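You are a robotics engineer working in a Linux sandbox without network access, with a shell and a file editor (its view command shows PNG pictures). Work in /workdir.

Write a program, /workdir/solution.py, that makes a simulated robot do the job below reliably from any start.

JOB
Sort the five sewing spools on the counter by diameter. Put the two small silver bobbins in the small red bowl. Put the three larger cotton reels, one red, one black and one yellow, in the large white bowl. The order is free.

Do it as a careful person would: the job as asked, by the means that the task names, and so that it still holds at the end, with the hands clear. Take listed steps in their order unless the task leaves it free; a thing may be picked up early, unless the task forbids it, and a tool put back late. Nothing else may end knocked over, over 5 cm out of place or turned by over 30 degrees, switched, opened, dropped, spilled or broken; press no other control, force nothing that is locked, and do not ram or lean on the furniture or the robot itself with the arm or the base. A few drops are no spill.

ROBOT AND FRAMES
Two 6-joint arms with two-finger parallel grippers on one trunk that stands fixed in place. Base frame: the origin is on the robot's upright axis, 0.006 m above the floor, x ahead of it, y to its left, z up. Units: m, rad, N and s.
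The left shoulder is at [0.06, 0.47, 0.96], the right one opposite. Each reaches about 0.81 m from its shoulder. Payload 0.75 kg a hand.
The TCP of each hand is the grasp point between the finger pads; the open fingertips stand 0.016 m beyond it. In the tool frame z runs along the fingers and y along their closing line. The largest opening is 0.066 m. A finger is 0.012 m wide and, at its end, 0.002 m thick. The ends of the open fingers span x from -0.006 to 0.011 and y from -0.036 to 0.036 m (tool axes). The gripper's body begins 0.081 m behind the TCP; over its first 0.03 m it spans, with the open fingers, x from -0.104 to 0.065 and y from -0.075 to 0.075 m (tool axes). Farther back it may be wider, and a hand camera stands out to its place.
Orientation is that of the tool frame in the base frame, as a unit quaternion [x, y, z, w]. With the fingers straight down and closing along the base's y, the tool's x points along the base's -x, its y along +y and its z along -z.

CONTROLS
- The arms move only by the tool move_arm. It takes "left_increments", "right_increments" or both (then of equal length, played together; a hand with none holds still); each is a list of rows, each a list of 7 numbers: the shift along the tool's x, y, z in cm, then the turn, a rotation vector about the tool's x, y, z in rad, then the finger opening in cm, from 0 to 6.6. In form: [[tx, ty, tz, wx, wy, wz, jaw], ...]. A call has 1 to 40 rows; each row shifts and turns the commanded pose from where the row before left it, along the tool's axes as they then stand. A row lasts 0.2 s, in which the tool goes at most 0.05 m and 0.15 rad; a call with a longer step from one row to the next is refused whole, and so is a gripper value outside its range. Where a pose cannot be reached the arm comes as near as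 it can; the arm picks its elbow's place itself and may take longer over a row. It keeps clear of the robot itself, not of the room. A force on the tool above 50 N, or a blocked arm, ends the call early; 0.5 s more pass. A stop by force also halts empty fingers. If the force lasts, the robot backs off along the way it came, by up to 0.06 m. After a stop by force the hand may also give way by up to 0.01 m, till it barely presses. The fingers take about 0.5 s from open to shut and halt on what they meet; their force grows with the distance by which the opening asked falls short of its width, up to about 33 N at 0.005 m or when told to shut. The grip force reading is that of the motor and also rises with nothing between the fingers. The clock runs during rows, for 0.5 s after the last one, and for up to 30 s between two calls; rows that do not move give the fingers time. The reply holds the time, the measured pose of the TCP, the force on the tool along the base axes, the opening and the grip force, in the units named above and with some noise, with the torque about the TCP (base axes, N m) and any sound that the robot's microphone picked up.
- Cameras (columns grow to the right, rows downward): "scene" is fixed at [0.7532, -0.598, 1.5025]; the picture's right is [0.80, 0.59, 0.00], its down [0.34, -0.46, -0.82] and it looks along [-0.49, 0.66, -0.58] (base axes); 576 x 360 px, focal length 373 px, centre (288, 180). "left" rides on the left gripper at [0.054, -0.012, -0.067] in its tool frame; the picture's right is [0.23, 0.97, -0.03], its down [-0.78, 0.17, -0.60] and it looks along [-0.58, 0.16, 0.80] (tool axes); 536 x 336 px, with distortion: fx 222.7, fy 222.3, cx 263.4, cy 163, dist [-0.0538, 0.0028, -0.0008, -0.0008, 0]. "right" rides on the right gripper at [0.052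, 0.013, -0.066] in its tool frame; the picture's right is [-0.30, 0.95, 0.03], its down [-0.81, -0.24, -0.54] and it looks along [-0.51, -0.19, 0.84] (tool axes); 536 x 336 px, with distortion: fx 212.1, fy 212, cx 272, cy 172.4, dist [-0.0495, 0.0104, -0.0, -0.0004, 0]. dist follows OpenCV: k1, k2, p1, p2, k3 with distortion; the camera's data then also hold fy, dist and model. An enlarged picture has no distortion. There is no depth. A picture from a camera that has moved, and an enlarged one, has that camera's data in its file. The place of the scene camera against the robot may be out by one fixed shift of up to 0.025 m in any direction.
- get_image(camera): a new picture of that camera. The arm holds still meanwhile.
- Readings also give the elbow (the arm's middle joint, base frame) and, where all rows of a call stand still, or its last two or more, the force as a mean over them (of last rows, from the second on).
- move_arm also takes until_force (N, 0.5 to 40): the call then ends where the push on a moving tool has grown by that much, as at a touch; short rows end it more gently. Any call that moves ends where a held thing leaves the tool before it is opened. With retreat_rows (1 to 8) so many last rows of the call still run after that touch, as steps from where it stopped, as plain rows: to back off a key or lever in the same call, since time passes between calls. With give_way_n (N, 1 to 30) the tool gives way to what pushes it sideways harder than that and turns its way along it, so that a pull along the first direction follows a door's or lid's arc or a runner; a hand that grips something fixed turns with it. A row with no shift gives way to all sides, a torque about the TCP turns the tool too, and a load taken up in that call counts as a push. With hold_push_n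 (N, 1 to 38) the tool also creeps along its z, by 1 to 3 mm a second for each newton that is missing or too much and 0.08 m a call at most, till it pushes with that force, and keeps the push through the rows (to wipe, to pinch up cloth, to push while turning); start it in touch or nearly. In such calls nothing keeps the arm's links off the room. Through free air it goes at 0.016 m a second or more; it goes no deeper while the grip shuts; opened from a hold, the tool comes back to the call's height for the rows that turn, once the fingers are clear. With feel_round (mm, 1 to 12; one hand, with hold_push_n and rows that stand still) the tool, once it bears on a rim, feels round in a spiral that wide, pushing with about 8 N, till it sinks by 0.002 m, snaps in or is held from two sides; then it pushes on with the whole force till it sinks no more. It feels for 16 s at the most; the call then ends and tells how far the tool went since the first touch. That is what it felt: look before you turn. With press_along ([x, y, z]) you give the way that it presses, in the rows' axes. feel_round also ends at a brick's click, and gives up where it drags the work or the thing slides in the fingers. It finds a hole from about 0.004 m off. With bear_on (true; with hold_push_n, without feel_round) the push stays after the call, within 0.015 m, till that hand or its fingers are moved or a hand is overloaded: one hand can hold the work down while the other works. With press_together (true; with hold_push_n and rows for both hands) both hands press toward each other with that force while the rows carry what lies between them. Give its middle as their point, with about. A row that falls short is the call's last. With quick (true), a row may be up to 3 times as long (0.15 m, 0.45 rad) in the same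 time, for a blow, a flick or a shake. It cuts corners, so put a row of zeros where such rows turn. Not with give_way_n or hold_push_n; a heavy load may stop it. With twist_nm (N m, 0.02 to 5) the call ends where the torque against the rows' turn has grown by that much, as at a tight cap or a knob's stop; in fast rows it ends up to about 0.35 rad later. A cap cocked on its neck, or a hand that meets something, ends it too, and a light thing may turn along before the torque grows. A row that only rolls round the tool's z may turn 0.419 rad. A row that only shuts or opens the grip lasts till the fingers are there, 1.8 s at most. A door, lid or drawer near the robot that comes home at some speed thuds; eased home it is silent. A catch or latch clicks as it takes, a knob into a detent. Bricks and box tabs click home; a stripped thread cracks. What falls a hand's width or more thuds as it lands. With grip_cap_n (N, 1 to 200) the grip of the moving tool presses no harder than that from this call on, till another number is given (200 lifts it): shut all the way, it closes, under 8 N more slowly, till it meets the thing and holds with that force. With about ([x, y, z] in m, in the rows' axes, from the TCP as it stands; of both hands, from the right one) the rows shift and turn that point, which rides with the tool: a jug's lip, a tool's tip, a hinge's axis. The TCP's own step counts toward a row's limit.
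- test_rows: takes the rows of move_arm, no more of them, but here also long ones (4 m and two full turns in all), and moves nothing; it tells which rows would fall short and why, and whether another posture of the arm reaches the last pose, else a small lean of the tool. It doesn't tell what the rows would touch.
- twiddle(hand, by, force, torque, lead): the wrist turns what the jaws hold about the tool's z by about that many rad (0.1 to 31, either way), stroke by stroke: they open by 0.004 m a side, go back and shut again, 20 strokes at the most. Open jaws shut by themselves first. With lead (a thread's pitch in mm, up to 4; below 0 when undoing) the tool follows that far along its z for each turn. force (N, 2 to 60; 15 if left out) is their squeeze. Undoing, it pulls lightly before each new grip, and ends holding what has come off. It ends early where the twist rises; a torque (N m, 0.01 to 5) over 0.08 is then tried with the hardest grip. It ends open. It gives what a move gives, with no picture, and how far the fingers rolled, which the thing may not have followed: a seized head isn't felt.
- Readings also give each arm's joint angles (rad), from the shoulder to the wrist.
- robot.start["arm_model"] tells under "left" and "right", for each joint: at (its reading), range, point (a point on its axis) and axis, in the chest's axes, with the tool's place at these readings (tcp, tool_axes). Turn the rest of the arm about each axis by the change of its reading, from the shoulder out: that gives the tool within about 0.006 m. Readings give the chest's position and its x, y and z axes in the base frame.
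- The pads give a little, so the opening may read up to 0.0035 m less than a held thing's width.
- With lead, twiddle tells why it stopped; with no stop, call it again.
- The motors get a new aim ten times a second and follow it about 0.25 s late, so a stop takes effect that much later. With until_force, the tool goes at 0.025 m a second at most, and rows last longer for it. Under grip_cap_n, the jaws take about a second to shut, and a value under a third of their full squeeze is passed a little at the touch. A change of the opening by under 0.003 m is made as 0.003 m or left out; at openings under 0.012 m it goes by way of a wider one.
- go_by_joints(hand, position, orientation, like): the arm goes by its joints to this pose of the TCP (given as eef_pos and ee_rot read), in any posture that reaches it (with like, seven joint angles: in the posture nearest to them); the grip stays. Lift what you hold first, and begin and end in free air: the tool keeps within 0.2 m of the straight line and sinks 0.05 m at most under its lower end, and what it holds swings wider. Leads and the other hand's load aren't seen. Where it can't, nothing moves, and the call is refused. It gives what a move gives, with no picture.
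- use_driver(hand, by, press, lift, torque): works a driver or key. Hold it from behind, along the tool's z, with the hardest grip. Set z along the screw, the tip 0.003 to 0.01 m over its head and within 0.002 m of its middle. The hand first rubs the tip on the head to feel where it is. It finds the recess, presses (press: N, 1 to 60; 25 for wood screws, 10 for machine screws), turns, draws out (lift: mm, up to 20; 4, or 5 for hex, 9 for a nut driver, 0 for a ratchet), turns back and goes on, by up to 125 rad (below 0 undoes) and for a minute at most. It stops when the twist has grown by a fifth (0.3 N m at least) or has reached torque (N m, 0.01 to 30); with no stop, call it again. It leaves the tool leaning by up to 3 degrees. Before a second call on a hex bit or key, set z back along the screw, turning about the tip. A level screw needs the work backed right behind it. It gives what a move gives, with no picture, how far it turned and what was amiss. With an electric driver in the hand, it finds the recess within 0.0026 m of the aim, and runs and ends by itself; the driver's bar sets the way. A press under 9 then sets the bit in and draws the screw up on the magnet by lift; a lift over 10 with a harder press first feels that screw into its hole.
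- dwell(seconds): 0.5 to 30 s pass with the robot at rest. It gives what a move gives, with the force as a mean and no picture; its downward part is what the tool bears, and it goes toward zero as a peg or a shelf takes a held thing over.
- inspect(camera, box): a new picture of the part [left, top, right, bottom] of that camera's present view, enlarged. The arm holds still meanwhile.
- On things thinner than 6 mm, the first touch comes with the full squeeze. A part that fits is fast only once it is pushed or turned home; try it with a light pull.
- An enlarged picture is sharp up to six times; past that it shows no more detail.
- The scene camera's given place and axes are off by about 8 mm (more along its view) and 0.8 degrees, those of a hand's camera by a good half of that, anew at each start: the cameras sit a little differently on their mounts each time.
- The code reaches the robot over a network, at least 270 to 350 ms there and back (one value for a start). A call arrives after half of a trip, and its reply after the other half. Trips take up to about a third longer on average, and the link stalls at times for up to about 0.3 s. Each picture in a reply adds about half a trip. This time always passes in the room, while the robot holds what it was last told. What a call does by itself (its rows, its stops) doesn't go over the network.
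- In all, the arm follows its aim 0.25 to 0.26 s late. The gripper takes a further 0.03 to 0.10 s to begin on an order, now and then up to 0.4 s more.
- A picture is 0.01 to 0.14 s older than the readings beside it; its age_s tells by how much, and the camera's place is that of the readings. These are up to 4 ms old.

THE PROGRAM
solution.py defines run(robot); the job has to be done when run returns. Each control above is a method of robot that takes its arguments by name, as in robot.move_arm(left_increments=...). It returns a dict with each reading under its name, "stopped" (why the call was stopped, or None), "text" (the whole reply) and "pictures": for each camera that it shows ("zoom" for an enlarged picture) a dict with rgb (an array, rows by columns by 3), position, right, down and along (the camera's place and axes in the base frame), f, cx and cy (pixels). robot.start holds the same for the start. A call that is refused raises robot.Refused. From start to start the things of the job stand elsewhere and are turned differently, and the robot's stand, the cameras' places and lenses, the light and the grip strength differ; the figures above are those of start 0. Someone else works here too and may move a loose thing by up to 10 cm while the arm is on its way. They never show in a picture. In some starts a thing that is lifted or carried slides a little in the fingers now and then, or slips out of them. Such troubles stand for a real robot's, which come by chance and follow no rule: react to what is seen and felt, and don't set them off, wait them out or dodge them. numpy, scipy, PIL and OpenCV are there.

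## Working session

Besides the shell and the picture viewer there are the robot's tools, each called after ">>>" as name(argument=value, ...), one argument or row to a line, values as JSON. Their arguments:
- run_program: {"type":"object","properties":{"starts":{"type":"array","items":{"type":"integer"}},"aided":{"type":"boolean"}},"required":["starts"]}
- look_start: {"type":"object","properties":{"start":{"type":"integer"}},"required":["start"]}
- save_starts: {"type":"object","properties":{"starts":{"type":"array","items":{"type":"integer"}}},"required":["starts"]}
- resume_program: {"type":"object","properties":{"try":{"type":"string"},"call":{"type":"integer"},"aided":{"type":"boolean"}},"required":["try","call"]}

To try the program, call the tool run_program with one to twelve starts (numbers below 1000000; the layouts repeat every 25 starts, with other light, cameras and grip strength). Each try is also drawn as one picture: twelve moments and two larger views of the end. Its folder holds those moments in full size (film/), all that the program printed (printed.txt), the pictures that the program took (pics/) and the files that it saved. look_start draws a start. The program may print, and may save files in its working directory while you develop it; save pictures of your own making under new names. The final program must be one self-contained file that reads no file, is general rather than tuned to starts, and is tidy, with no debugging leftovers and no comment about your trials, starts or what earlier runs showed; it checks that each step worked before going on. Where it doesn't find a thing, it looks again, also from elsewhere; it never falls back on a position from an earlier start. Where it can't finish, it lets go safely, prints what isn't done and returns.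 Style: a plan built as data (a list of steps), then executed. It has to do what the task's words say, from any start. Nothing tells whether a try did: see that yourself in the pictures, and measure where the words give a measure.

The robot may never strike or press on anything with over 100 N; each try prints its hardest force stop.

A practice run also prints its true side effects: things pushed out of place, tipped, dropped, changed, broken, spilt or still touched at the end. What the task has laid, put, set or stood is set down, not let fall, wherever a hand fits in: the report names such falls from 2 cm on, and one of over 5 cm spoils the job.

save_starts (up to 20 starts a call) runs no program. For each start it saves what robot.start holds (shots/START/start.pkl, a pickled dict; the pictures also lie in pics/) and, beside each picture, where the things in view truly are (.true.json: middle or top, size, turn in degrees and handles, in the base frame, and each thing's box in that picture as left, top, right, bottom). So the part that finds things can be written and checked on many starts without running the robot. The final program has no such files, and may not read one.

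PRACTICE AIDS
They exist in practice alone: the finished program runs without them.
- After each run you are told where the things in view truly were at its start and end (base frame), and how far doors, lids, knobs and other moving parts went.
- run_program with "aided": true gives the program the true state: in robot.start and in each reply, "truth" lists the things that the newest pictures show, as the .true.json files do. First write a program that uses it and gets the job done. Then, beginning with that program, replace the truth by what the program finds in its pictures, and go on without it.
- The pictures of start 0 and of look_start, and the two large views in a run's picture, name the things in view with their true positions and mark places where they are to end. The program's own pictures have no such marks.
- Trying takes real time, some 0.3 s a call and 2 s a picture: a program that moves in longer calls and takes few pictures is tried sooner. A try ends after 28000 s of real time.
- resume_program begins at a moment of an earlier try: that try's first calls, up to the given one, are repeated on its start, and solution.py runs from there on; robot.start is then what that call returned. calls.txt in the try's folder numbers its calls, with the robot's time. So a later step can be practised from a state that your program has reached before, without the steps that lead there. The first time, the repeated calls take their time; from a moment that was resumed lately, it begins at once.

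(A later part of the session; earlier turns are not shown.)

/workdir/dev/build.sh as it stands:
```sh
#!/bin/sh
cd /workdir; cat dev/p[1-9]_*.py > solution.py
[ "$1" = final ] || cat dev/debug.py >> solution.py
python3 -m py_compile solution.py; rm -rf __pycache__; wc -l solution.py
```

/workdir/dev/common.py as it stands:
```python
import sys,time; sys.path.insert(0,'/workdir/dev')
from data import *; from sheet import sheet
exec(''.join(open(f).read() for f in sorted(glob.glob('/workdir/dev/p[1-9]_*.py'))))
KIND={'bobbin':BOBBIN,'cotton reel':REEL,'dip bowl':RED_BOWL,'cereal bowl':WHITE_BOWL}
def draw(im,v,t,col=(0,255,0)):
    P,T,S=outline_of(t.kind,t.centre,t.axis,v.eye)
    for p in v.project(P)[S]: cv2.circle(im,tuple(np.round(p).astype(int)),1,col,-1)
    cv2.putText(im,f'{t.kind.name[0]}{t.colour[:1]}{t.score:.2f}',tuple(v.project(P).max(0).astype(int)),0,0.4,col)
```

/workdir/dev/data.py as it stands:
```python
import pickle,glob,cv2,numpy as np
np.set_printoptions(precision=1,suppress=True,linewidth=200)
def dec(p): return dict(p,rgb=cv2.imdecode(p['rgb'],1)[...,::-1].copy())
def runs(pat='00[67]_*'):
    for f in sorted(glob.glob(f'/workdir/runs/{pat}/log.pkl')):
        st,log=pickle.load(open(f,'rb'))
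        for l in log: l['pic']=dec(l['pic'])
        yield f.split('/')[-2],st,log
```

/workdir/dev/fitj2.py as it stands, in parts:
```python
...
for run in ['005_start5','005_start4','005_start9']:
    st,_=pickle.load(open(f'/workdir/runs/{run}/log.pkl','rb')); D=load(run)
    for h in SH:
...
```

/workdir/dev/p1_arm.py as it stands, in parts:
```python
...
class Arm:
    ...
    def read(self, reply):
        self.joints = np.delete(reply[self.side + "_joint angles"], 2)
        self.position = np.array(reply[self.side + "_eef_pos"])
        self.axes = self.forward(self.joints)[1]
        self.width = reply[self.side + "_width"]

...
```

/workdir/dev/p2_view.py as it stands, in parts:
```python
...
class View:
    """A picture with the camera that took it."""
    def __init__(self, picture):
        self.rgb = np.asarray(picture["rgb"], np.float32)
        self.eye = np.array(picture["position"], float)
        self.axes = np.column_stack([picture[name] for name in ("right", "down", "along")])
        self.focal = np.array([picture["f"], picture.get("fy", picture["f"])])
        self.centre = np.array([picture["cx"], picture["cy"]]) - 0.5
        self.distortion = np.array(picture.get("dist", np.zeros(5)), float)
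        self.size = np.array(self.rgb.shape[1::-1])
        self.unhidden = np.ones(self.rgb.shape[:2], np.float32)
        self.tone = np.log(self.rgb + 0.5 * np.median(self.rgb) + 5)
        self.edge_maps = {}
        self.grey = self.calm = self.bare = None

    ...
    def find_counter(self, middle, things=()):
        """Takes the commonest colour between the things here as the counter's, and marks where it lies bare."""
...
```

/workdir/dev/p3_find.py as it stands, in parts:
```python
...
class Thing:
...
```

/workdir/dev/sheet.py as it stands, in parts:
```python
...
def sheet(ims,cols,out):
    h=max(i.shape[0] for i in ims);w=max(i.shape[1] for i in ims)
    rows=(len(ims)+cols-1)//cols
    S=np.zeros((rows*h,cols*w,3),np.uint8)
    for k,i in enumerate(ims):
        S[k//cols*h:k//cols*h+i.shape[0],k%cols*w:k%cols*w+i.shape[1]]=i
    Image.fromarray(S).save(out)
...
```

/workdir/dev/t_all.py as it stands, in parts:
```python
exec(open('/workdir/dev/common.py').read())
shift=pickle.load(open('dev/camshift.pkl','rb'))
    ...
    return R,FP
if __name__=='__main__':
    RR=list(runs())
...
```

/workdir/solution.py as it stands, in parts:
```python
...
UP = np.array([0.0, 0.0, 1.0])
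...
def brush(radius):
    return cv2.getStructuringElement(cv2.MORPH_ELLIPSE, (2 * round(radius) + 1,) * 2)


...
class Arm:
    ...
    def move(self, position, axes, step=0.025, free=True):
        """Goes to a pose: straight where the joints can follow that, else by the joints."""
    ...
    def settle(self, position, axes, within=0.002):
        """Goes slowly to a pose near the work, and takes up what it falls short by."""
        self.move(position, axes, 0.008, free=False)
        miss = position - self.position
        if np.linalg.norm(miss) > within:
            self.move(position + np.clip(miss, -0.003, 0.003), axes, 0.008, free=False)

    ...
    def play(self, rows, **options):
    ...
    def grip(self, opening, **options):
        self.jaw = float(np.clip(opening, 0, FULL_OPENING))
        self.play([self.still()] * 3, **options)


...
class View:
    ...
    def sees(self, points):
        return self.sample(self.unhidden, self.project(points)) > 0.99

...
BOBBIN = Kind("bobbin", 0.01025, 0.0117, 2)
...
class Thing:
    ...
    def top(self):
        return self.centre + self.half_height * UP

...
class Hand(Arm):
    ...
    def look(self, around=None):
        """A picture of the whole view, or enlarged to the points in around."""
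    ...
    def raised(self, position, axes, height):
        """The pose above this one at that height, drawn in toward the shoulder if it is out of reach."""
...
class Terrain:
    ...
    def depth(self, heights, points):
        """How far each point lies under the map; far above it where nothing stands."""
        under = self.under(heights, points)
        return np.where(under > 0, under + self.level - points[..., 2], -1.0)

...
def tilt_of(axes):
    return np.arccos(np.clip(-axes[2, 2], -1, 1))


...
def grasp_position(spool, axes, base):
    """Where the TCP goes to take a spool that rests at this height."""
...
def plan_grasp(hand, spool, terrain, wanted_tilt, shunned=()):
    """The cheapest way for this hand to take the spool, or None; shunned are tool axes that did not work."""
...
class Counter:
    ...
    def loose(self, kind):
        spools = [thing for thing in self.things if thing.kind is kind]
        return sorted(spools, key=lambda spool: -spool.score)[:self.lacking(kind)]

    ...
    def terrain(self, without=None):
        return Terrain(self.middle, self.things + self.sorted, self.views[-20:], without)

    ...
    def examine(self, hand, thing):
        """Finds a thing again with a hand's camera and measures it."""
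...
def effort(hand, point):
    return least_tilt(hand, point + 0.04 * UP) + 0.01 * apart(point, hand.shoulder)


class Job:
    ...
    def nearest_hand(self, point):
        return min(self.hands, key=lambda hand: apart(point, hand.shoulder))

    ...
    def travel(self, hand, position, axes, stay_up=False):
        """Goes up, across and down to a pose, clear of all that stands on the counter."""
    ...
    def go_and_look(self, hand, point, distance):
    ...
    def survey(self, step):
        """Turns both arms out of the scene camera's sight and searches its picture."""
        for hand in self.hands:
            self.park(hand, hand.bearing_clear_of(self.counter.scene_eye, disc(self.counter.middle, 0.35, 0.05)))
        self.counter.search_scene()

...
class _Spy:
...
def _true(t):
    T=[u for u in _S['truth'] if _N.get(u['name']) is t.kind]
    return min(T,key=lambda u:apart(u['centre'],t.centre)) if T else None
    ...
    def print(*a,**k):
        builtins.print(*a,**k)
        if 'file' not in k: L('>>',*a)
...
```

```bash
cd /workdir && cut -c1-260 runs/008_start0/log.txt
```

```text
[0 0s] SURVEY None None None None
[9 8s]   scene: whi [428. 249. 942.] s0.88  | red [ 470. -278.  932.] s0.86  | cot [627.   3. 936.] s0.89  | cot [541. 165. 936.] s0.88  | cot [528. 220. 936.] s0.66  | bob [515. -67. 918.] s0.83  | bob [456.  56. 918.] s0.56 
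[9 8s] CHECK_BOWL right red [ 470. -278.  932.] s0.8 None None
[12 27s]   seen red [ 470. -280.  925.] s0.98 err[-1.7 -2.8 -0.2] t0 level 904.3 skew [-2.   0.2  0. ]
[13 27s]   in bowl: bob(lying) [ 457. -304.  933.] s0.54 err[ -54.8 -238.7   23. ] t0
[13 27s] CHECK_BOWL left whi [428. 249. 942.] s0.88 e None None
[18 41s]   seen whi [420. 264. 934.] s0.95 err[3.4 7.6 0.1] t0 level 904.6 skew [-0.6  0.1 -0. ]
[19 41s]   in bowl: 
[19 41s] LOOK_OVER right None None [ 0.4 -0.   0.9]
[22 55s]   known: whi [420. 264. 934.] s0.95 err[3.4 7.6 0.1] t0 | red [ 470. -280.  925.] s0.98 err[-1.7 -2.8 -0.2] t0 | cot [616.   2. 929.] s0.89 err[-5.7 -6.1  0.6] t0 | cot [527. 164. 929.] s0.88 err[-5.6 -8.1  0.6] t0 | cot [528. 220. 936.] s0.66 err[10.
[22 55s] PICK left cot [528. 220. 936.] s0.66 e None None
[26 65s]   seen cot [520. 230. 927.] s0.96 err[ 1.9  1.3 -0.7] t0 level 903.5 skew [ 1.1 -0.6 -0. ]
[26 65s]   grasp tilt 10 swing 10 open 53 cost 0.31 at [522. 230. 944.]
[30 75s]   seen cot [520. 230. 927.] s0.96 err[ 2.3  0.7 -1.2] t0 level 903.2 skew [ 1.3 -0.6 -0.2]
[33 84s]   settled [ 0.2 -0.3  1.6] [ 0.3 -0.   0.1]
[34 86s]   took 25.5 [ 5.   0.  19.1]
[34 86s] PUT left cot [520. 230. 927.] s0.96 e None None
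[34 86s]   release tilt 10 swing 0 open 36 cost 1.07 at [443. 263. 958.]
[36 91s]   carried at 170.5 w 25.5
[38 91s]   seen whi [418. 257. 934.] s0.95 err[1.4 1.1 0.5] t0 level 903.3 skew [ 1.3 -0.6  0.3]
[38 91s]   release tilt 10 swing 0 open 36 cost 1.17 at [441. 256. 959.]
[41 101s]   settled [-0.2 -0.1 -0. ] [0.1 0.  0.1]
[42 103s] CHECK_BOWL left whi [418. 257. 934.] s0.95 e None None
[46 107s]   seen whi [418. 258. 935.] s0.96 err[1.3 2.5 1. ] t0 level 903.5 skew [ 1.3 -0.6  0.7]
[47 107s]   in bowl: cot [442. 256. 934.] s0.88 err[ 4.   2.3 -1.1] t0
[47 107s] PICK left cot [535. 176. 927.] s0.88 e None None
[50 113s]   seen cot [534. 174. 927.] s0.94 err[ 0.7  1.8 -0.7] t0 level 903.5 skew [ 1.3 -0.6  0.7]
[50 113s]   grasp tilt 5 swing 0 open 53 cost 0.02 at [536. 173. 944.]
[54 121s]   seen cot [534. 173. 927.] s0.94 err[ 0.9  1.1 -1.1] t0 level 903.4 skew [ 1.3 -0.6  0.8]
[56 127s]   settled [ 0.5 -1.7  1. ] [-0.1  0.1 -0.1]
[57 128s]   took 25.5 [ 4.5  0.  16.5]
[57 128s] PUT left cot [534. 173. 927.] s0.94 e None None
[57 128s]   release tilt 5 swing 45 open 36 cost 2.08 at [411. 241. 956.]
[59 134s]   carried at 113.2 w 25.5
[61 134s]   seen whi [420. 260. 936.] s0.96 err[3.5 4.3 1.8] t0 level 903.5 skew [ 1.3 -0.6  0.6]
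[61 134s]   release tilt 5 swing 45 open 36 cost 2.25 at [413. 243. 956.]
[63 141s]   settled [0.1 0.2 0.6] [-0.1  0.2 -0.1]
[64 143s] CHECK_BOWL left whi [420. 260. 936.] s0.96 e None None
[68 148s]   seen whi [418. 259. 935.] s0.96 err[1.3 2.9 1.2] t0 level 903.6 skew [ 1.2 -0.5  0.4]
[69 148s]   in bowl: cot [442. 257. 933.] s0.91 err[ 4.5  2.8 -2.3] t0 | cot [406. 240. 934.] s0.88 err[ 3.6  1.5 -1.4] t0
[69 148s] PICK left cot [616.   2. 929.] s0.89 e left None
[72 156s]   seen cot [624.   8. 925.] s0.96 err[ 1.9  0.1 -3.3] t0 level 903.3 skew [ 1.2 -0.5  0.4]
[72 156s]   grasp tilt 50 swing 0 open 53 cost 1.52 at [624.   8. 940.]
[77 163s] >> Planning anew: the red cotton reel is not where it was.
[77 163s] PICK right bob [508. -69. 910.] s0.83 e None None
[82 178s]   seen bob [513. -66. 908.] s0.89 err[ 0.6 -0.9 -2.2] t0 level 902.5 skew [-1.9 -0.4  0. ]
[82 178s]   grasp tilt 15 swing 0 open 44 cost 0.14 at [513. -66. 921.]
[85 185s]   seen bob [512. -66. 908.] s0.89 err[ 0.1 -1.1 -2.3] t0 level 902.1 skew [-1.9 -0.3 -0.3]
[88 193s]   settled [ 0.6 -1.  -1.1] [ 0.2 -0.2 -0.5]
[89 195s]   took 19.0 [ 2.5 -0.  12. ]
[89 195s] PUT right bob [512. -66. 908.] s0.89 e None None
[89 195s]   release tilt 15 swing 0 open 29 cost 2.91 at [ 479. -276.  930.]
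[91 200s]   carried at 71.7 w 19.0
[93 200s]   seen red [ 473. -277.  924.] s0.98 err[ 1.1 -0.4 -1.5] t0 level 902.3 skew [-1.9 -0.5 -0.5]
[93 200s]   release tilt 15 swing 0 open 29 cost 3.57 at [ 482. -273.  930.]
[95 207s]   settled [ 0.  -0.2 -0.2] [-0.1 -0.1 -0.4]
[96 210s] CHECK_BOWL right red [ 473. -277.  924.] s0.9 None None
[101 214s]   seen red [ 473. -278.  924.] s0.98 err[ 1.  -1.  -1.4] t0 level 902.4 skew [-1.9 -0.4 -0.6]
[102 214s]   in bowl: bob [ 484. -273.  916.] s0.94 err[ 0.5 -0.8 -0.6] t0 | bob(lying) [ 460. -302.  933.] s0.54 err[-23.1 -30.   16. ] t0 UNSEEN
[102 214s] >> Planning anew: the bobbin is not seen in the red bowl.
[102 214s] PICK left cot [620.   6. 926.] s0.89 e left None
[107 229s]   seen cot [624.   8. 924.] s0.97 err[ 2.  -0.  -4.2] t0 level 902.9 skew [ 1.2 -0.5  0.5]
[107 229s]   grasp tilt 50 swing 0 open 53 cost 1.52 at [624.   8. 939.]
[112 237s] >> Planning anew: the red cotton reel is not where it was.
[112 237s] PICK left bob [449.  57. 908.] s0.70 e right None
[117 247s]   seen bob [452.  61. 909.] s0.88 err[ 3.   2.  -1.4] t0 level 902.9 skew [ 1.2 -0.5  0.5]
[117 247s]   grasp tilt 15 swing 0 open 44 cost 0.16 at [452.  61. 922.]
[121 253s] >> Planning anew: the bobbin is not where it was.
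[121 253s] PICK left cot [620.  12. 927.] s0.88 e left None
[125 261s]   seen cot [623.   8. 920.] s0.96 err[ 0.9  0.5 -8. ] t0 level 902.5 skew [ 1.2 -0.5  0.4]
[125 261s]   grasp tilt 50 swing 0 open 53 cost 1.52 at [623.   8. 935.]
[130 269s] >> Planning anew: the red cotton reel is not where it was.
[130 269s] SURVEY None None None None
[135 280s]   scene: whi [418. 259. 935.] s0.96  | red [ 473. -278.  924.] s0.98  | cot [625.  13. 926.] s0.90  | bob [433. -15. 908.] s0.75 
[135 280s] PICK left cot [625.  13. 926.] s0.90 e left None
[138 291s]   seen cot [623.   9. 924.] s0.96 err[ 1.1  0.9 -3.7] t0 level 902.1 skew [ 1.2 -0.4  0.5]
[138 291s]   grasp tilt 50 swing 0 open 53 cost 1.52 at [623.   9. 940.]
[143 298s] >> Planning anew: the red cotton reel is not where it was.
[143 298s] PICK right bob [433. -15. 908.] s0.75 e None None
[148 313s]   seen bob [435. -26. 906.] s0.85 err[-0.1 -1.8 -3.7] t0 level 901.9 skew [-1.9 -0.5 -0.5]
[148 313s]   grasp tilt 10 swing 0 open 44 cost 0.06 at [436. -25. 920.]
[151 318s]   seen bob [436. -25. 907.] s0.85 err[ 0.5 -1.1 -2.8] t0 level 901.8 skew [-2.  -0.5 -0.6]
[153 324s]   settled [ 0.1 -0.2 -0.6] [-0.1  0.  -0.1]
[154 326s]   took 19.2 [ 3.1 -0.  12.3]
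[154 326s] PUT right bob [436. -25. 907.] s0.85 e None None
[154 326s]   release tilt 10 swing 0 open 29 cost 4.62 at [ 483. -273.  942.]
[156 332s]   carried at 72.9 w 18.9
[158 332s]   seen red [ 473. -278.  923.] s0.98 err[ 0.9 -0.7 -2.1] t0 level 901.8 skew [-2.  -0.5 -0.6]
[158 332s]   release tilt 10 swing 0 open 29 cost 4.59 at [ 483. -273.  942.]
[160 338s]   settled [ 0.8 -0.2  0.6] [-0.   0.4 -0.2]
[161 340s] CHECK_BOWL right red [ 473. -278.  923.] s0.9 None None
[165 344s]   seen red [ 471. -279.  926.] s0.98 err[-1.1 -2.1  0.9] t0 level 902.0 skew [-2.  -0.6 -0.7]
[166 344s]   in bowl: bob [ 484. -274.  915.] s0.91 err[ 0.9 -1.7 -2. ] t0 | bob(lying) [ 447. -276.  918.] s0.57 err[   6.   -10.9 -117.3] t3 | bob(lying) [ 458. -303.  933.] s0.54 err[-25.2 -31.   16. ] t0 UNSEEN
[168 354s] >> Not done: 1 cotton reel(s) not seen in the white bowl.
[168 354s] >> calls 168 clock 353.5 cpu 108
```

View /workdir/runs/008_start0/film.png

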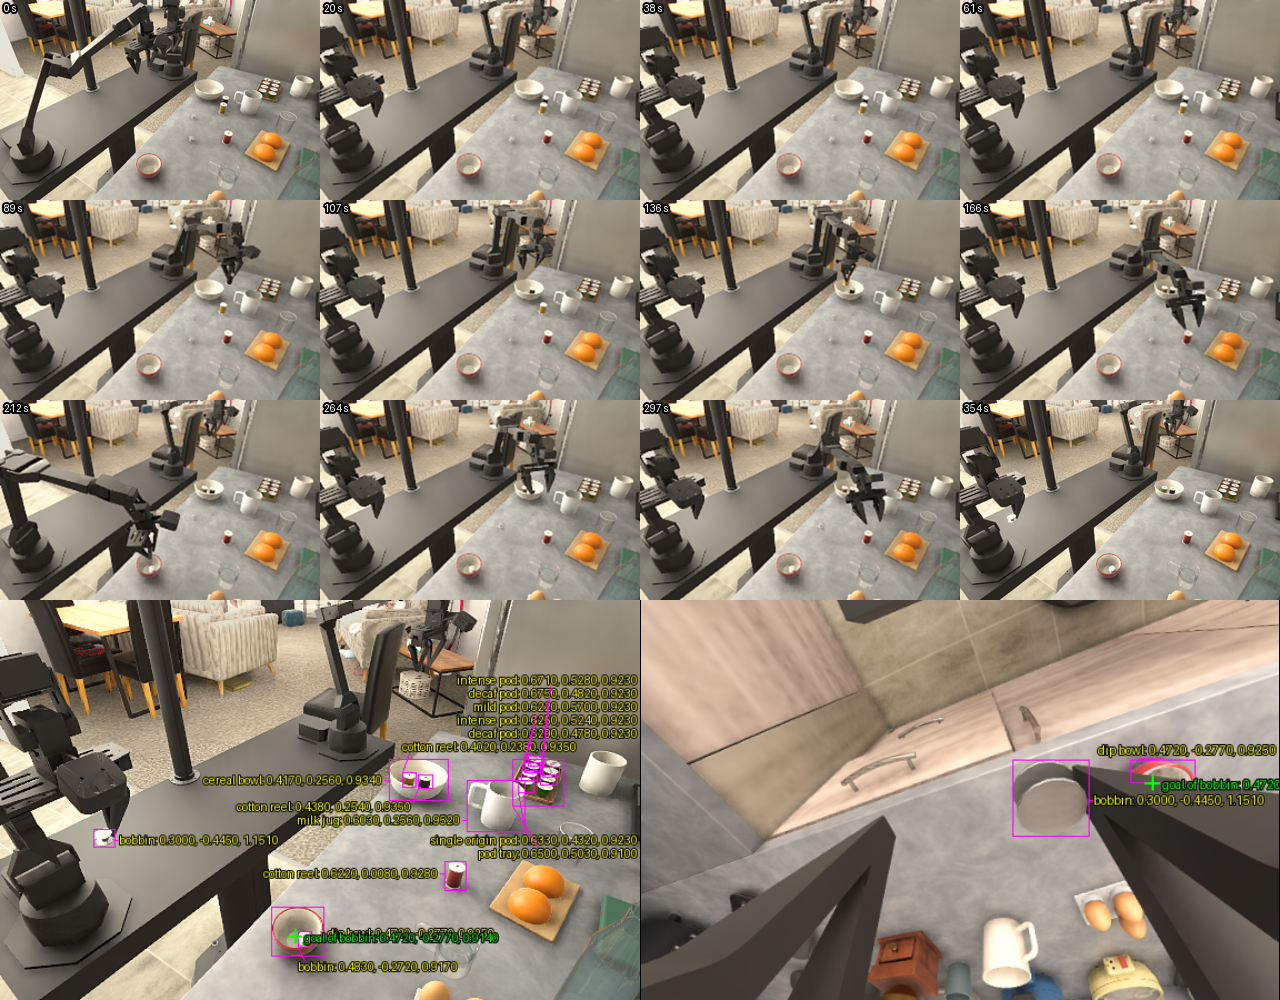

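```bash
cd /workdir && cat > dev/vv.py <<'E'
exec(open('/workdir/dev/common.py').read())
def load(run):
    out={}
    for d in pickle.load(open(glob.glob(f'/workdir/runs/{run}')[0]+'/views.pkl','rb')):
        v=View(dict(d['pic'],rgb=cv2.imdecode(d['jpg'],1)[...,::-1])); v.eye,v.axes=d['eye'],d['axes']
        v.unhidden=np.unpackbits(d['unhidden'])[:v.unhidden.size].reshape(v.unhidden.shape).astype(np.float32)
        K={k.name:k for k in KIND.values()}
        v.d=d; v.things=[Thing(K[n],c,a) for n,c,a in d['things']]; out[d['call']]=v
    return out
def prep(v): return v.find_counter(v.d['place'],v.things)
if __name__=='__main__':
    I=[]
    for a in sys.argv[2:]:
        run,calls=a.split(':'); V=load(run)
        for c in calls.split(','):
            v=prep(V[int(c.rstrip('m'))]); im=v.rgb.astype(np.uint8).copy()
            if c.endswith('m'): im[...,2]=im[...,2]*(1-.5*v.bare); im[...,0]=np.where(v.unhidden>0,im[...,0],140)
            cv2.putText(im,f'{run} {c}',(3,14),0,0.5,(255,0,255)); I.append(cv2.resize(im,(428,268),interpolation=cv2.INTER_AREA))
    sheet(I,int(sys.argv[1]),'/workdir/view/a.png')
E
python3 dev/vv.py 3 008_start0:13,25m,47,75,76,77,102,164,166,119,120,22m; ls runs/008_start0/pics | tail -5
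```

```text
200_right.png
201_zoom.json
201_zoom.png
202_zoom.json
202_zoom.png
```

View /workdir/view/a.png

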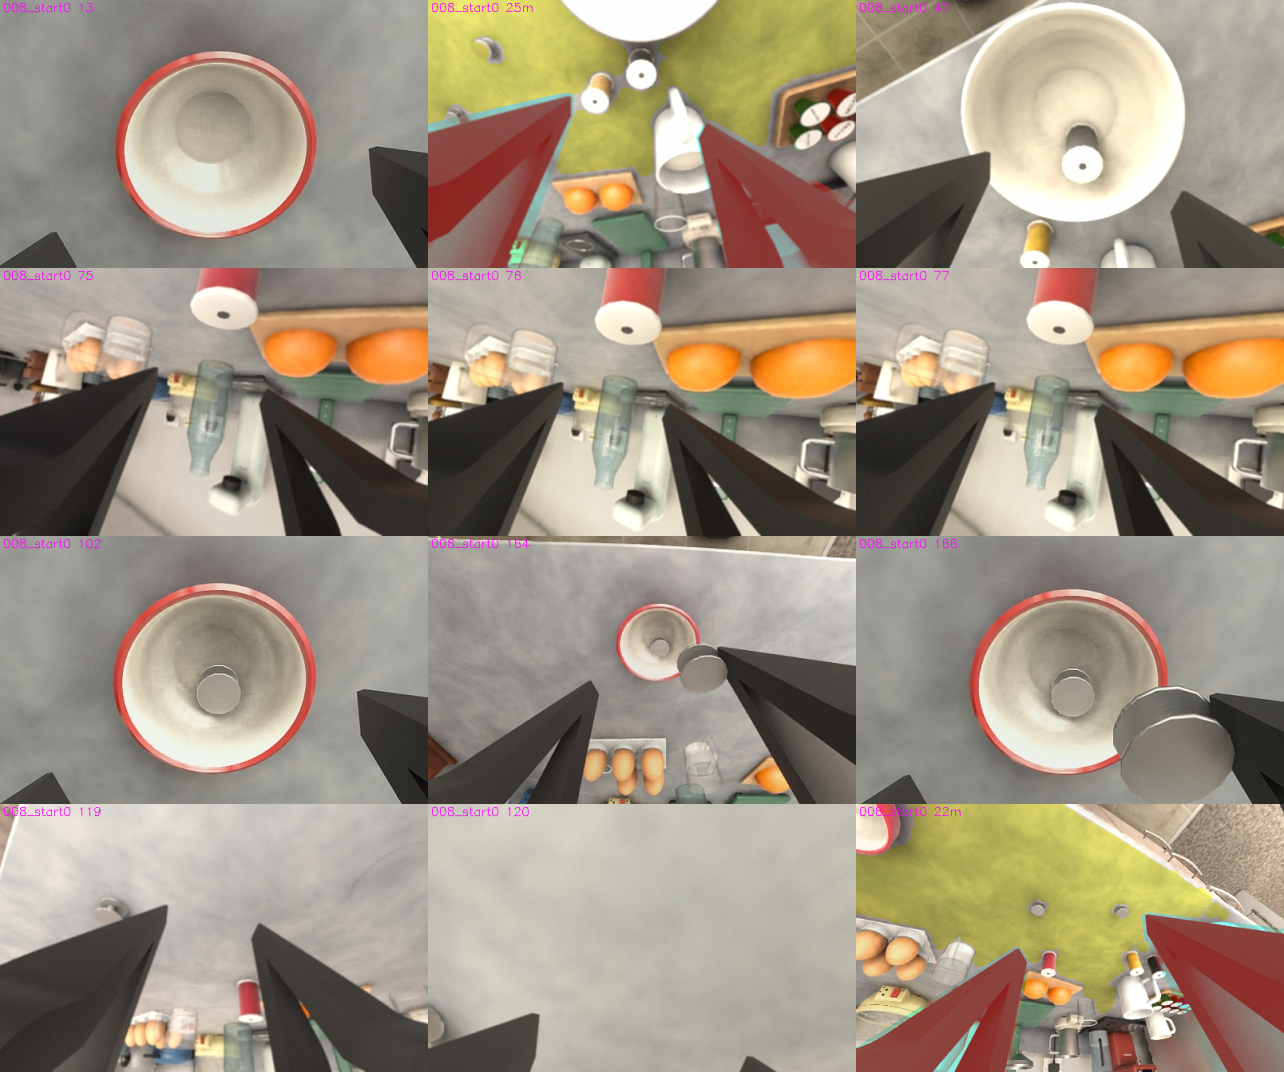

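```bash
cd /workdir && cat > dev/sub.py <<'E'
def sub(f,a,b):
    import glob
    f=glob.glob(f'/workdir/dev/{f}*.py')[0]; s=open(f).read(); assert s.count(a)==1,(f,a,s.count(a)); open(f,'w').write(s.replace(a,b))
E
cd dev; python3 - <<'E'
from sub import sub
sub('p2','np.sqrt(np.diag(np.linalg.inv(fit.jac.T @ fit.jac)))','np.linalg.norm(np.linalg.pinv(fit.jac), axis=1)')
sub('p3','((0, 0.005), (0.017, 0.006), (0.026, 0.012), (0.033, 0.023), (0.038, 0.041))','((0, 0.007), (0.021, 0.007), (0.027, 0.013), (0.033, 0.023), (0.038, 0.041))')
sub('p3','((0, 0.007), (0.031, 0.008), (0.045, 0.016), (0.058, 0.030), (0.068, 0.059))','((0, 0.007), (0.036, 0.007), (0.047, 0.016), (0.058, 0.030), (0.068, 0.059))')
sub('p3','(view.sees(grid) | bool(kind.inside))','(view.sees(grid + kind.height / 2 * UP) | bool(kind.inside))')
sub('p4','''        clutter = cv2.dilate(self.clutter, brush(1))
        return max(self.depth(self.known[-1], points).max(), self.depth(clutter, points).max(),''','''        return max(self.depth(self.known[-1], points).max(), self.depth(self.clutter, points).max(),''')
sub('p5','{kind}, 0.5)','{kind}, 0.62)')
sub('p6','''            self.travel(hand, *hand.raised(grasp.position, grasp.axes, spool.top[2] + 0.045))''','''            hover = grasp.position + 0.02 * UP - 0.04 * grasp.axes[:, 2]
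            self.travel(hand, *hand.raised(hover, grasp.axes, hover[2]))''')
sub('p6','''        hand.move(*hand.raised(position, grasp.axes, spool.top[2] + 0.024), 0.01)''','''        hand.move(position + 0.01 * UP - 0.02 * grasp.axes[:, 2], grasp.axes, 0.01)''')
sub('p6','ROUNDS = 10','ROUNDS = 16')
E
cat > x_stick.py <<'E'

def _run(robot):
    job=Job(robot); c=job.counter; job.survey(None)
    sp=min(c.loose(BOBBIN),key=lambda s:effort(job.nearest_hand(s.top),s.top)); h=job.nearest_hand(sp.top)
    rng=np.random.default_rng(int(sp.centre[0]*1e5)); first=True
    def stuck():
        h.look(); u=_true(sp); return u['foot_top_z'][0]-c.level>0.008,u
    for i in range(14):
        if first: job.go_and_look(h,sp.top,0.11); c.examine(h,sp); first=False
        g=plan_grasp(h,sp,c.terrain(sp),rng.uniform(0,.4)); h.jaw=g.opening
        hover=g.position+0.02*UP-0.04*g.axes[:,2]; h.move(hover,g.axes); c.examine(h,sp)
        dz=rng.choice([-0.001,0.001,0.003,0.005]); F=int(rng.choice([200,200,12,6]))
        p=grasp_position(sp,g.axes,sp.centre[2]-sp.half_height)+dz*UP
        h.settle(p,g.axes); h.grip(0,grip_cap_n=F); w=h.width; p=h.position
        h.move(p+0.025*UP,g.axes,0.015); held=stuck()[0]
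        h.settle(p+0.002*UP,g.axes); w2=h.width; h.grip(w+0.01); h.move(p+0.02*UP,g.axes,0.015)
        s,u=stuck(); print(f'tilt {np.degrees(tilt_of(g.axes)):.0f} dz {dz*1000:.0f} F {F} w {w*1000:.1f} {w2*1000:.1f} held {held}','STUCK' if s else '',u['tilt'])
        if s:
            for name in('regrip','shake','press'):
                if name=='regrip': h.grip(0,grip_cap_n=4); h.grip(0.03)
                if name=='shake': h.play([[0,0,-1,0,0,0,3],[0,0,0,0,0,0,3],[0,0,1,0,0,0,3],[0,0,0,0,0,0,3]]*2,quick=True)
                if name=='press': h.settle(p-0.003*UP,g.axes); h.grip(0.045); h.move(p+0.02*UP,g.axes,0.015)
                s,u=stuck(); print('   ',name,s)
                if not s: break
            if s: return
E
cd ..; dev/build.sh; cat dev/x_stick.py >> solution.py
```

```text
1393 solution.py
```

>>> run_program(
  starts=[0,4,15,18,9],
  aided=true,
)

```text
start 0: the program crashed; ended at 0 s after 0 calls; force stops 0; side effects: none; picture: runs/009_start0/film.png
truly, at the start (base frame, m): bobbin middle [0.512, -0.065, 0.91], turned 82.0 degrees; dip bowl middle [0.472, -0.277, 0.925], turned 173.0 degrees; bobbin middle [0.449, 0.059, 0.91], turned -62.0 degrees; cotton reel middle [0.622, 0.008, 0.928], turned 120.0 degrees; cereal bowl middle [0.417, 0.256, 0.934], turned 101.0 degrees; cotton reel middle [0.518, 0.229, 0.928], turned 10.0 degrees; cotton reel middle [0.533, 0.172, 0.928], turned -124.0 degrees; milk jug middle [0.603, 0.256, 0.952], turned 178.0 degrees
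truly, at the end (base frame, m): bobbin middle [0.512, -0.065, 0.91], turned 82.0 degrees; dip bowl middle [0.472, -0.277, 0.925], turned 173.0 degrees; bobbin middle [0.449, 0.059, 0.91], turned -62.0 degrees; cotton reel middle [0.622, 0.008, 0.928], turned 120.0 degrees; cereal bowl middle [0.417, 0.256, 0.934], turned 101.0 degrees; cotton reel middle [0.518, 0.229, 0.928], turned 10.0 degrees; cotton reel middle [0.533, 0.172, 0.928], turned -124.0 degrees; milk jug middle [0.603, 0.256, 0.952], turned 178.0 degrees
calls 0 clock 0 cpu 1
Traceback (most recent call last):
  File "solution.py", line 1390, in run
    try: _run(_Spy(robot))
         ~~~~^^^^^^^^^^^^^
  File "solution.py", line 1396, in _run
    job=Job(robot); c=job.counter; job.survey(None)
                                   ~~~~~~~~~~^^^^^^
  File "solution.py", line 1358, in w
    if before: before(*a,**k)
               ~~~~~~^^^^^^^^
  File "solution.py", line 1369, in <lambda>
    _wrap(Job,_n,before=lambda j,s,n=_n:L(n.upper(),s.hand and s.hand.side,s.thing and _d(s.thing)[:28],s.taker and s.taker.side,s.place))
                                                    ^^^^^^
AttributeError: 'NoneType' object has no attribute 'hand'

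start 4: the program crashed; ended at 0 s after 0 calls; force stops 0; side effects: none; picture: runs/009_start4/film.png
truly, at the start (base frame, m): bobbin middle [0.443, -0.234, 0.926], turned -9.0 degrees; dip bowl middle [0.485, -0.401, 0.94], turned 108.0 degrees; bobbin middle [0.458, -0.12, 0.926], turned 101.0 degrees; cotton reel middle [0.68, -0.158, 0.944], turned 97.0 degrees; cereal bowl middle [0.548, 0.035, 0.949], turned 91.0 degrees; cotton reel middle [0.533, -0.117, 0.944], turned 53.0 degrees; cotton reel middle [0.603, -0.219, 0.944], turned -43.0 degrees
truly, at the end (base frame, m): bobbin middle [0.443, -0.234, 0.926], turned -9.0 degrees; dip bowl middle [0.485, -0.401, 0.94], turned 108.0 degrees; bobbin middle [0.458, -0.12, 0.926], turned 101.0 degrees; cotton reel middle [0.68, -0.158, 0.944], turned 97.0 degrees; cereal bowl middle [0.548, 0.035, 0.949], turned 91.0 degrees; cotton reel middle [0.533, -0.117, 0.944], turned 53.0 degrees; cotton reel middle [0.603, -0.219, 0.944], turned -43.0 degrees
calls 0 clock 0 cpu 1
Traceback (most recent call last):
  File "solution.py", line 1390, in run
    try: _run(_Spy(robot))
         ~~~~^^^^^^^^^^^^^
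  File "solution.py", line 1396, in _run
    job=Job(robot); c=job.counter; job.survey(None)
                                   ~~~~~~~~~~^^^^^^
  File "solution.py", line 1358, in w
    if before: before(*a,**k)
               ~~~~~~^^^^^^^^
  File "solution.py", line 1369, in <lambda>
    _wrap(Job,_n,before=lambda j,s,n=_n:L(n.upper(),s.hand and s.hand.side,s.thing and _d(s.thing)[:28],s.taker and s.taker.side,s.place))
                                                    ^^^^^^
AttributeError: 'NoneType' object has no attribute 'hand'

start 15: the program crashed; ended at 0 s after 0 calls; force stops 0; side effects: none; picture: runs/009_start15/film.png
truly, at the start (base frame, m): bobbin middle [0.597, -0.179, 0.906], turned 81.0 degrees; dip bowl middle [0.548, -0.289, 0.921], turned -155.0 degrees; bobbin middle [0.405, -0.009, 0.906], turned 53.0 degrees; cotton reel middle [0.457, 0.008, 0.924], turned 93.0 degrees; cereal bowl middle [0.468, 0.198, 0.93], turned 105.0 degrees; cotton reel middle [0.474, -0.114, 0.924], turned -3.0 degrees; cotton reel middle [0.587, -0.025, 0.924], turned -100.0 degrees
truly, at the end (base frame, m): bobbin middle [0.597, -0.179, 0.906], turned 81.0 degrees; dip bowl middle [0.548, -0.289, 0.921], turned -155.0 degrees; bobbin middle [0.405, -0.009, 0.906], turned 53.0 degrees; cotton reel middle [0.457, 0.008, 0.924], turned 93.0 degrees; cereal bowl middle [0.468, 0.198, 0.93], turned 105.0 degrees; cotton reel middle [0.474, -0.114, 0.924], turned -3.0 degrees; cotton reel middle [0.587, -0.025, 0.924], turned -100.0 degrees
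calls 0 clock 0 cpu 1
Traceback (most recent call last):
  File "solution.py", line 1390, in run
    try: _run(_Spy(robot))
         ~~~~^^^^^^^^^^^^^
  File "solution.py", line 1396, in _run
    job=Job(robot); c=job.counter; job.survey(None)
                                   ~~~~~~~~~~^^^^^^
  File "solution.py", line 1358, in w
    if before: before(*a,**k)
               ~~~~~~^^^^^^^^
  File "solution.py", line 1369, in <lambda>
    _wrap(Job,_n,before=lambda j,s,n=_n:L(n.upper(),s.hand and s.hand.side,s.thing and _d(s.thing)[:28],s.taker and s.taker.side,s.place))
                                                    ^^^^^^
AttributeError: 'NoneType' object has no attribute 'hand'

start 18: the program crashed; ended at 0 s after 0 calls; force stops 0; side effects: none; picture: runs/009_start18/film.png
truly, at the start (base frame, m): bobbin middle [0.387, -0.046, 0.924], turned 137.0 degrees; dip bowl middle [0.533, -0.16, 0.939], turned -147.0 degrees; bobbin middle [0.576, 0.207, 0.924], turned 174.0 degrees; cotton reel middle [0.573, 0.25, 0.943], turned -109.0 degrees; cereal bowl middle [0.43, 0.3, 0.948], turned 18.0 degrees; cotton reel middle [0.603, 0.156, 0.943], turned -6.0 degrees; cotton reel middle [0.584, 0.03, 0.943], turned -2.0 degrees
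truly, at the end (base frame, m): bobbin middle [0.387, -0.046, 0.924], turned 137.0 degrees; dip bowl middle [0.533, -0.16, 0.939], turned -147.0 degrees; bobbin middle [0.576, 0.207, 0.924], turned 174.0 degrees; cotton reel middle [0.573, 0.25, 0.943], turned -109.0 degrees; cereal bowl middle [0.43, 0.3, 0.948], turned 18.0 degrees; cotton reel middle [0.603, 0.156, 0.943], turned -6.0 degrees; cotton reel middle [0.584, 0.03, 0.943], turned -2.0 degrees
calls 0 clock 0 cpu 1
Traceback (most recent call last):
  File "solution.py", line 1390, in run
    try: _run(_Spy(robot))
         ~~~~^^^^^^^^^^^^^
  File "solution.py", line 1396, in _run
    job=Job(robot); c=job.counter; job.survey(None)
                                   ~~~~~~~~~~^^^^^^
  File "solution.py", line 1358, in w
    if before: before(*a,**k)
               ~~~~~~^^^^^^^^
  File "solution.py", line 1369, in <lambda>
    _wrap(Job,_n,before=lambda j,s,n=_n:L(n.upper(),s.hand and s.hand.side,s.thing and _d(s.thing)[:28],s.taker and s.taker.side,s.place))
                                                    ^^^^^^
AttributeError: 'NoneType' object has no attribute 'hand'

start 9: the program crashed; ended at 0 s after 0 calls; force stops 0; side effects: none; picture: runs/009_start9/film.png
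truly, at the start (base frame, m): bobbin middle [0.526, 0.107, 0.907], turned -37.0 degrees; dip bowl middle [0.464, -0.119, 0.922], turned -164.0 degrees; bobbin middle [0.424, 0.015, 0.907], turned -100.0 degrees; cotton reel middle [0.574, 0.04, 0.925], turned 58.0 degrees; cereal bowl middle [0.462, 0.373, 0.931], turned 96.0 degrees; cotton reel middle [0.61, 0.088, 0.925], turned -40.0 degrees; cotton reel middle [0.566, -0.066, 0.925], turned 114.0 degrees; milk jug middle [0.639, 0.264, 0.949], turned -117.0 degrees
truly, at the end (base frame, m): bobbin middle [0.526, 0.107, 0.907], turned -37.0 degrees; dip bowl middle [0.464, -0.119, 0.922], turned -164.0 degrees; bobbin middle [0.424, 0.015, 0.907], turned -100.0 degrees; cotton reel middle [0.574, 0.04, 0.925], turned 58.0 degrees; cereal bowl middle [0.462, 0.373, 0.931], turned 96.0 degrees; cotton reel middle [0.61, 0.088, 0.925], turned -40.0 degrees; cotton reel middle [0.566, -0.066, 0.925], turned 114.0 degrees; milk jug middle [0.639, 0.264, 0.949], turned -117.0 degrees
calls 0 clock 0 cpu 1
Traceback (most recent call last):
  File "solution.py", line 1390, in run
    try: _run(_Spy(robot))
         ~~~~^^^^^^^^^^^^^
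  File "solution.py", line 1396, in _run
    job=Job(robot); c=job.counter; job.survey(None)
                                   ~~~~~~~~~~^^^^^^
  File "solution.py", line 1358, in w
    if before: before(*a,**k)
               ~~~~~~^^^^^^^^
  File "solution.py", line 1369, in <lambda>
    _wrap(Job,_n,before=lambda j,s,n=_n:L(n.upper(),s.hand and s.hand.side,s.thing and _d(s.thing)[:28],s.taker and s.taker.side,s.place))
                                                    ^^^^^^
AttributeError: 'NoneType' object has no attribute 'hand'
```

```bash
cd /workdir; sed -i "s/job.survey(None)/job.survey(Step('survey'))/" dev/x_stick.py; dev/build.sh; cat dev/x_stick.py >> solution.py; wc -l dev/p?_*.py
```

```text
1393 solution.py
  208 dev/p1_arm.py
  192 dev/p2_view.py
  234 dev/p3_find.py
  297 dev/p4_hand.py
  134 dev/p5_counter.py
  266 dev/p6_job.py
 1331 total
```

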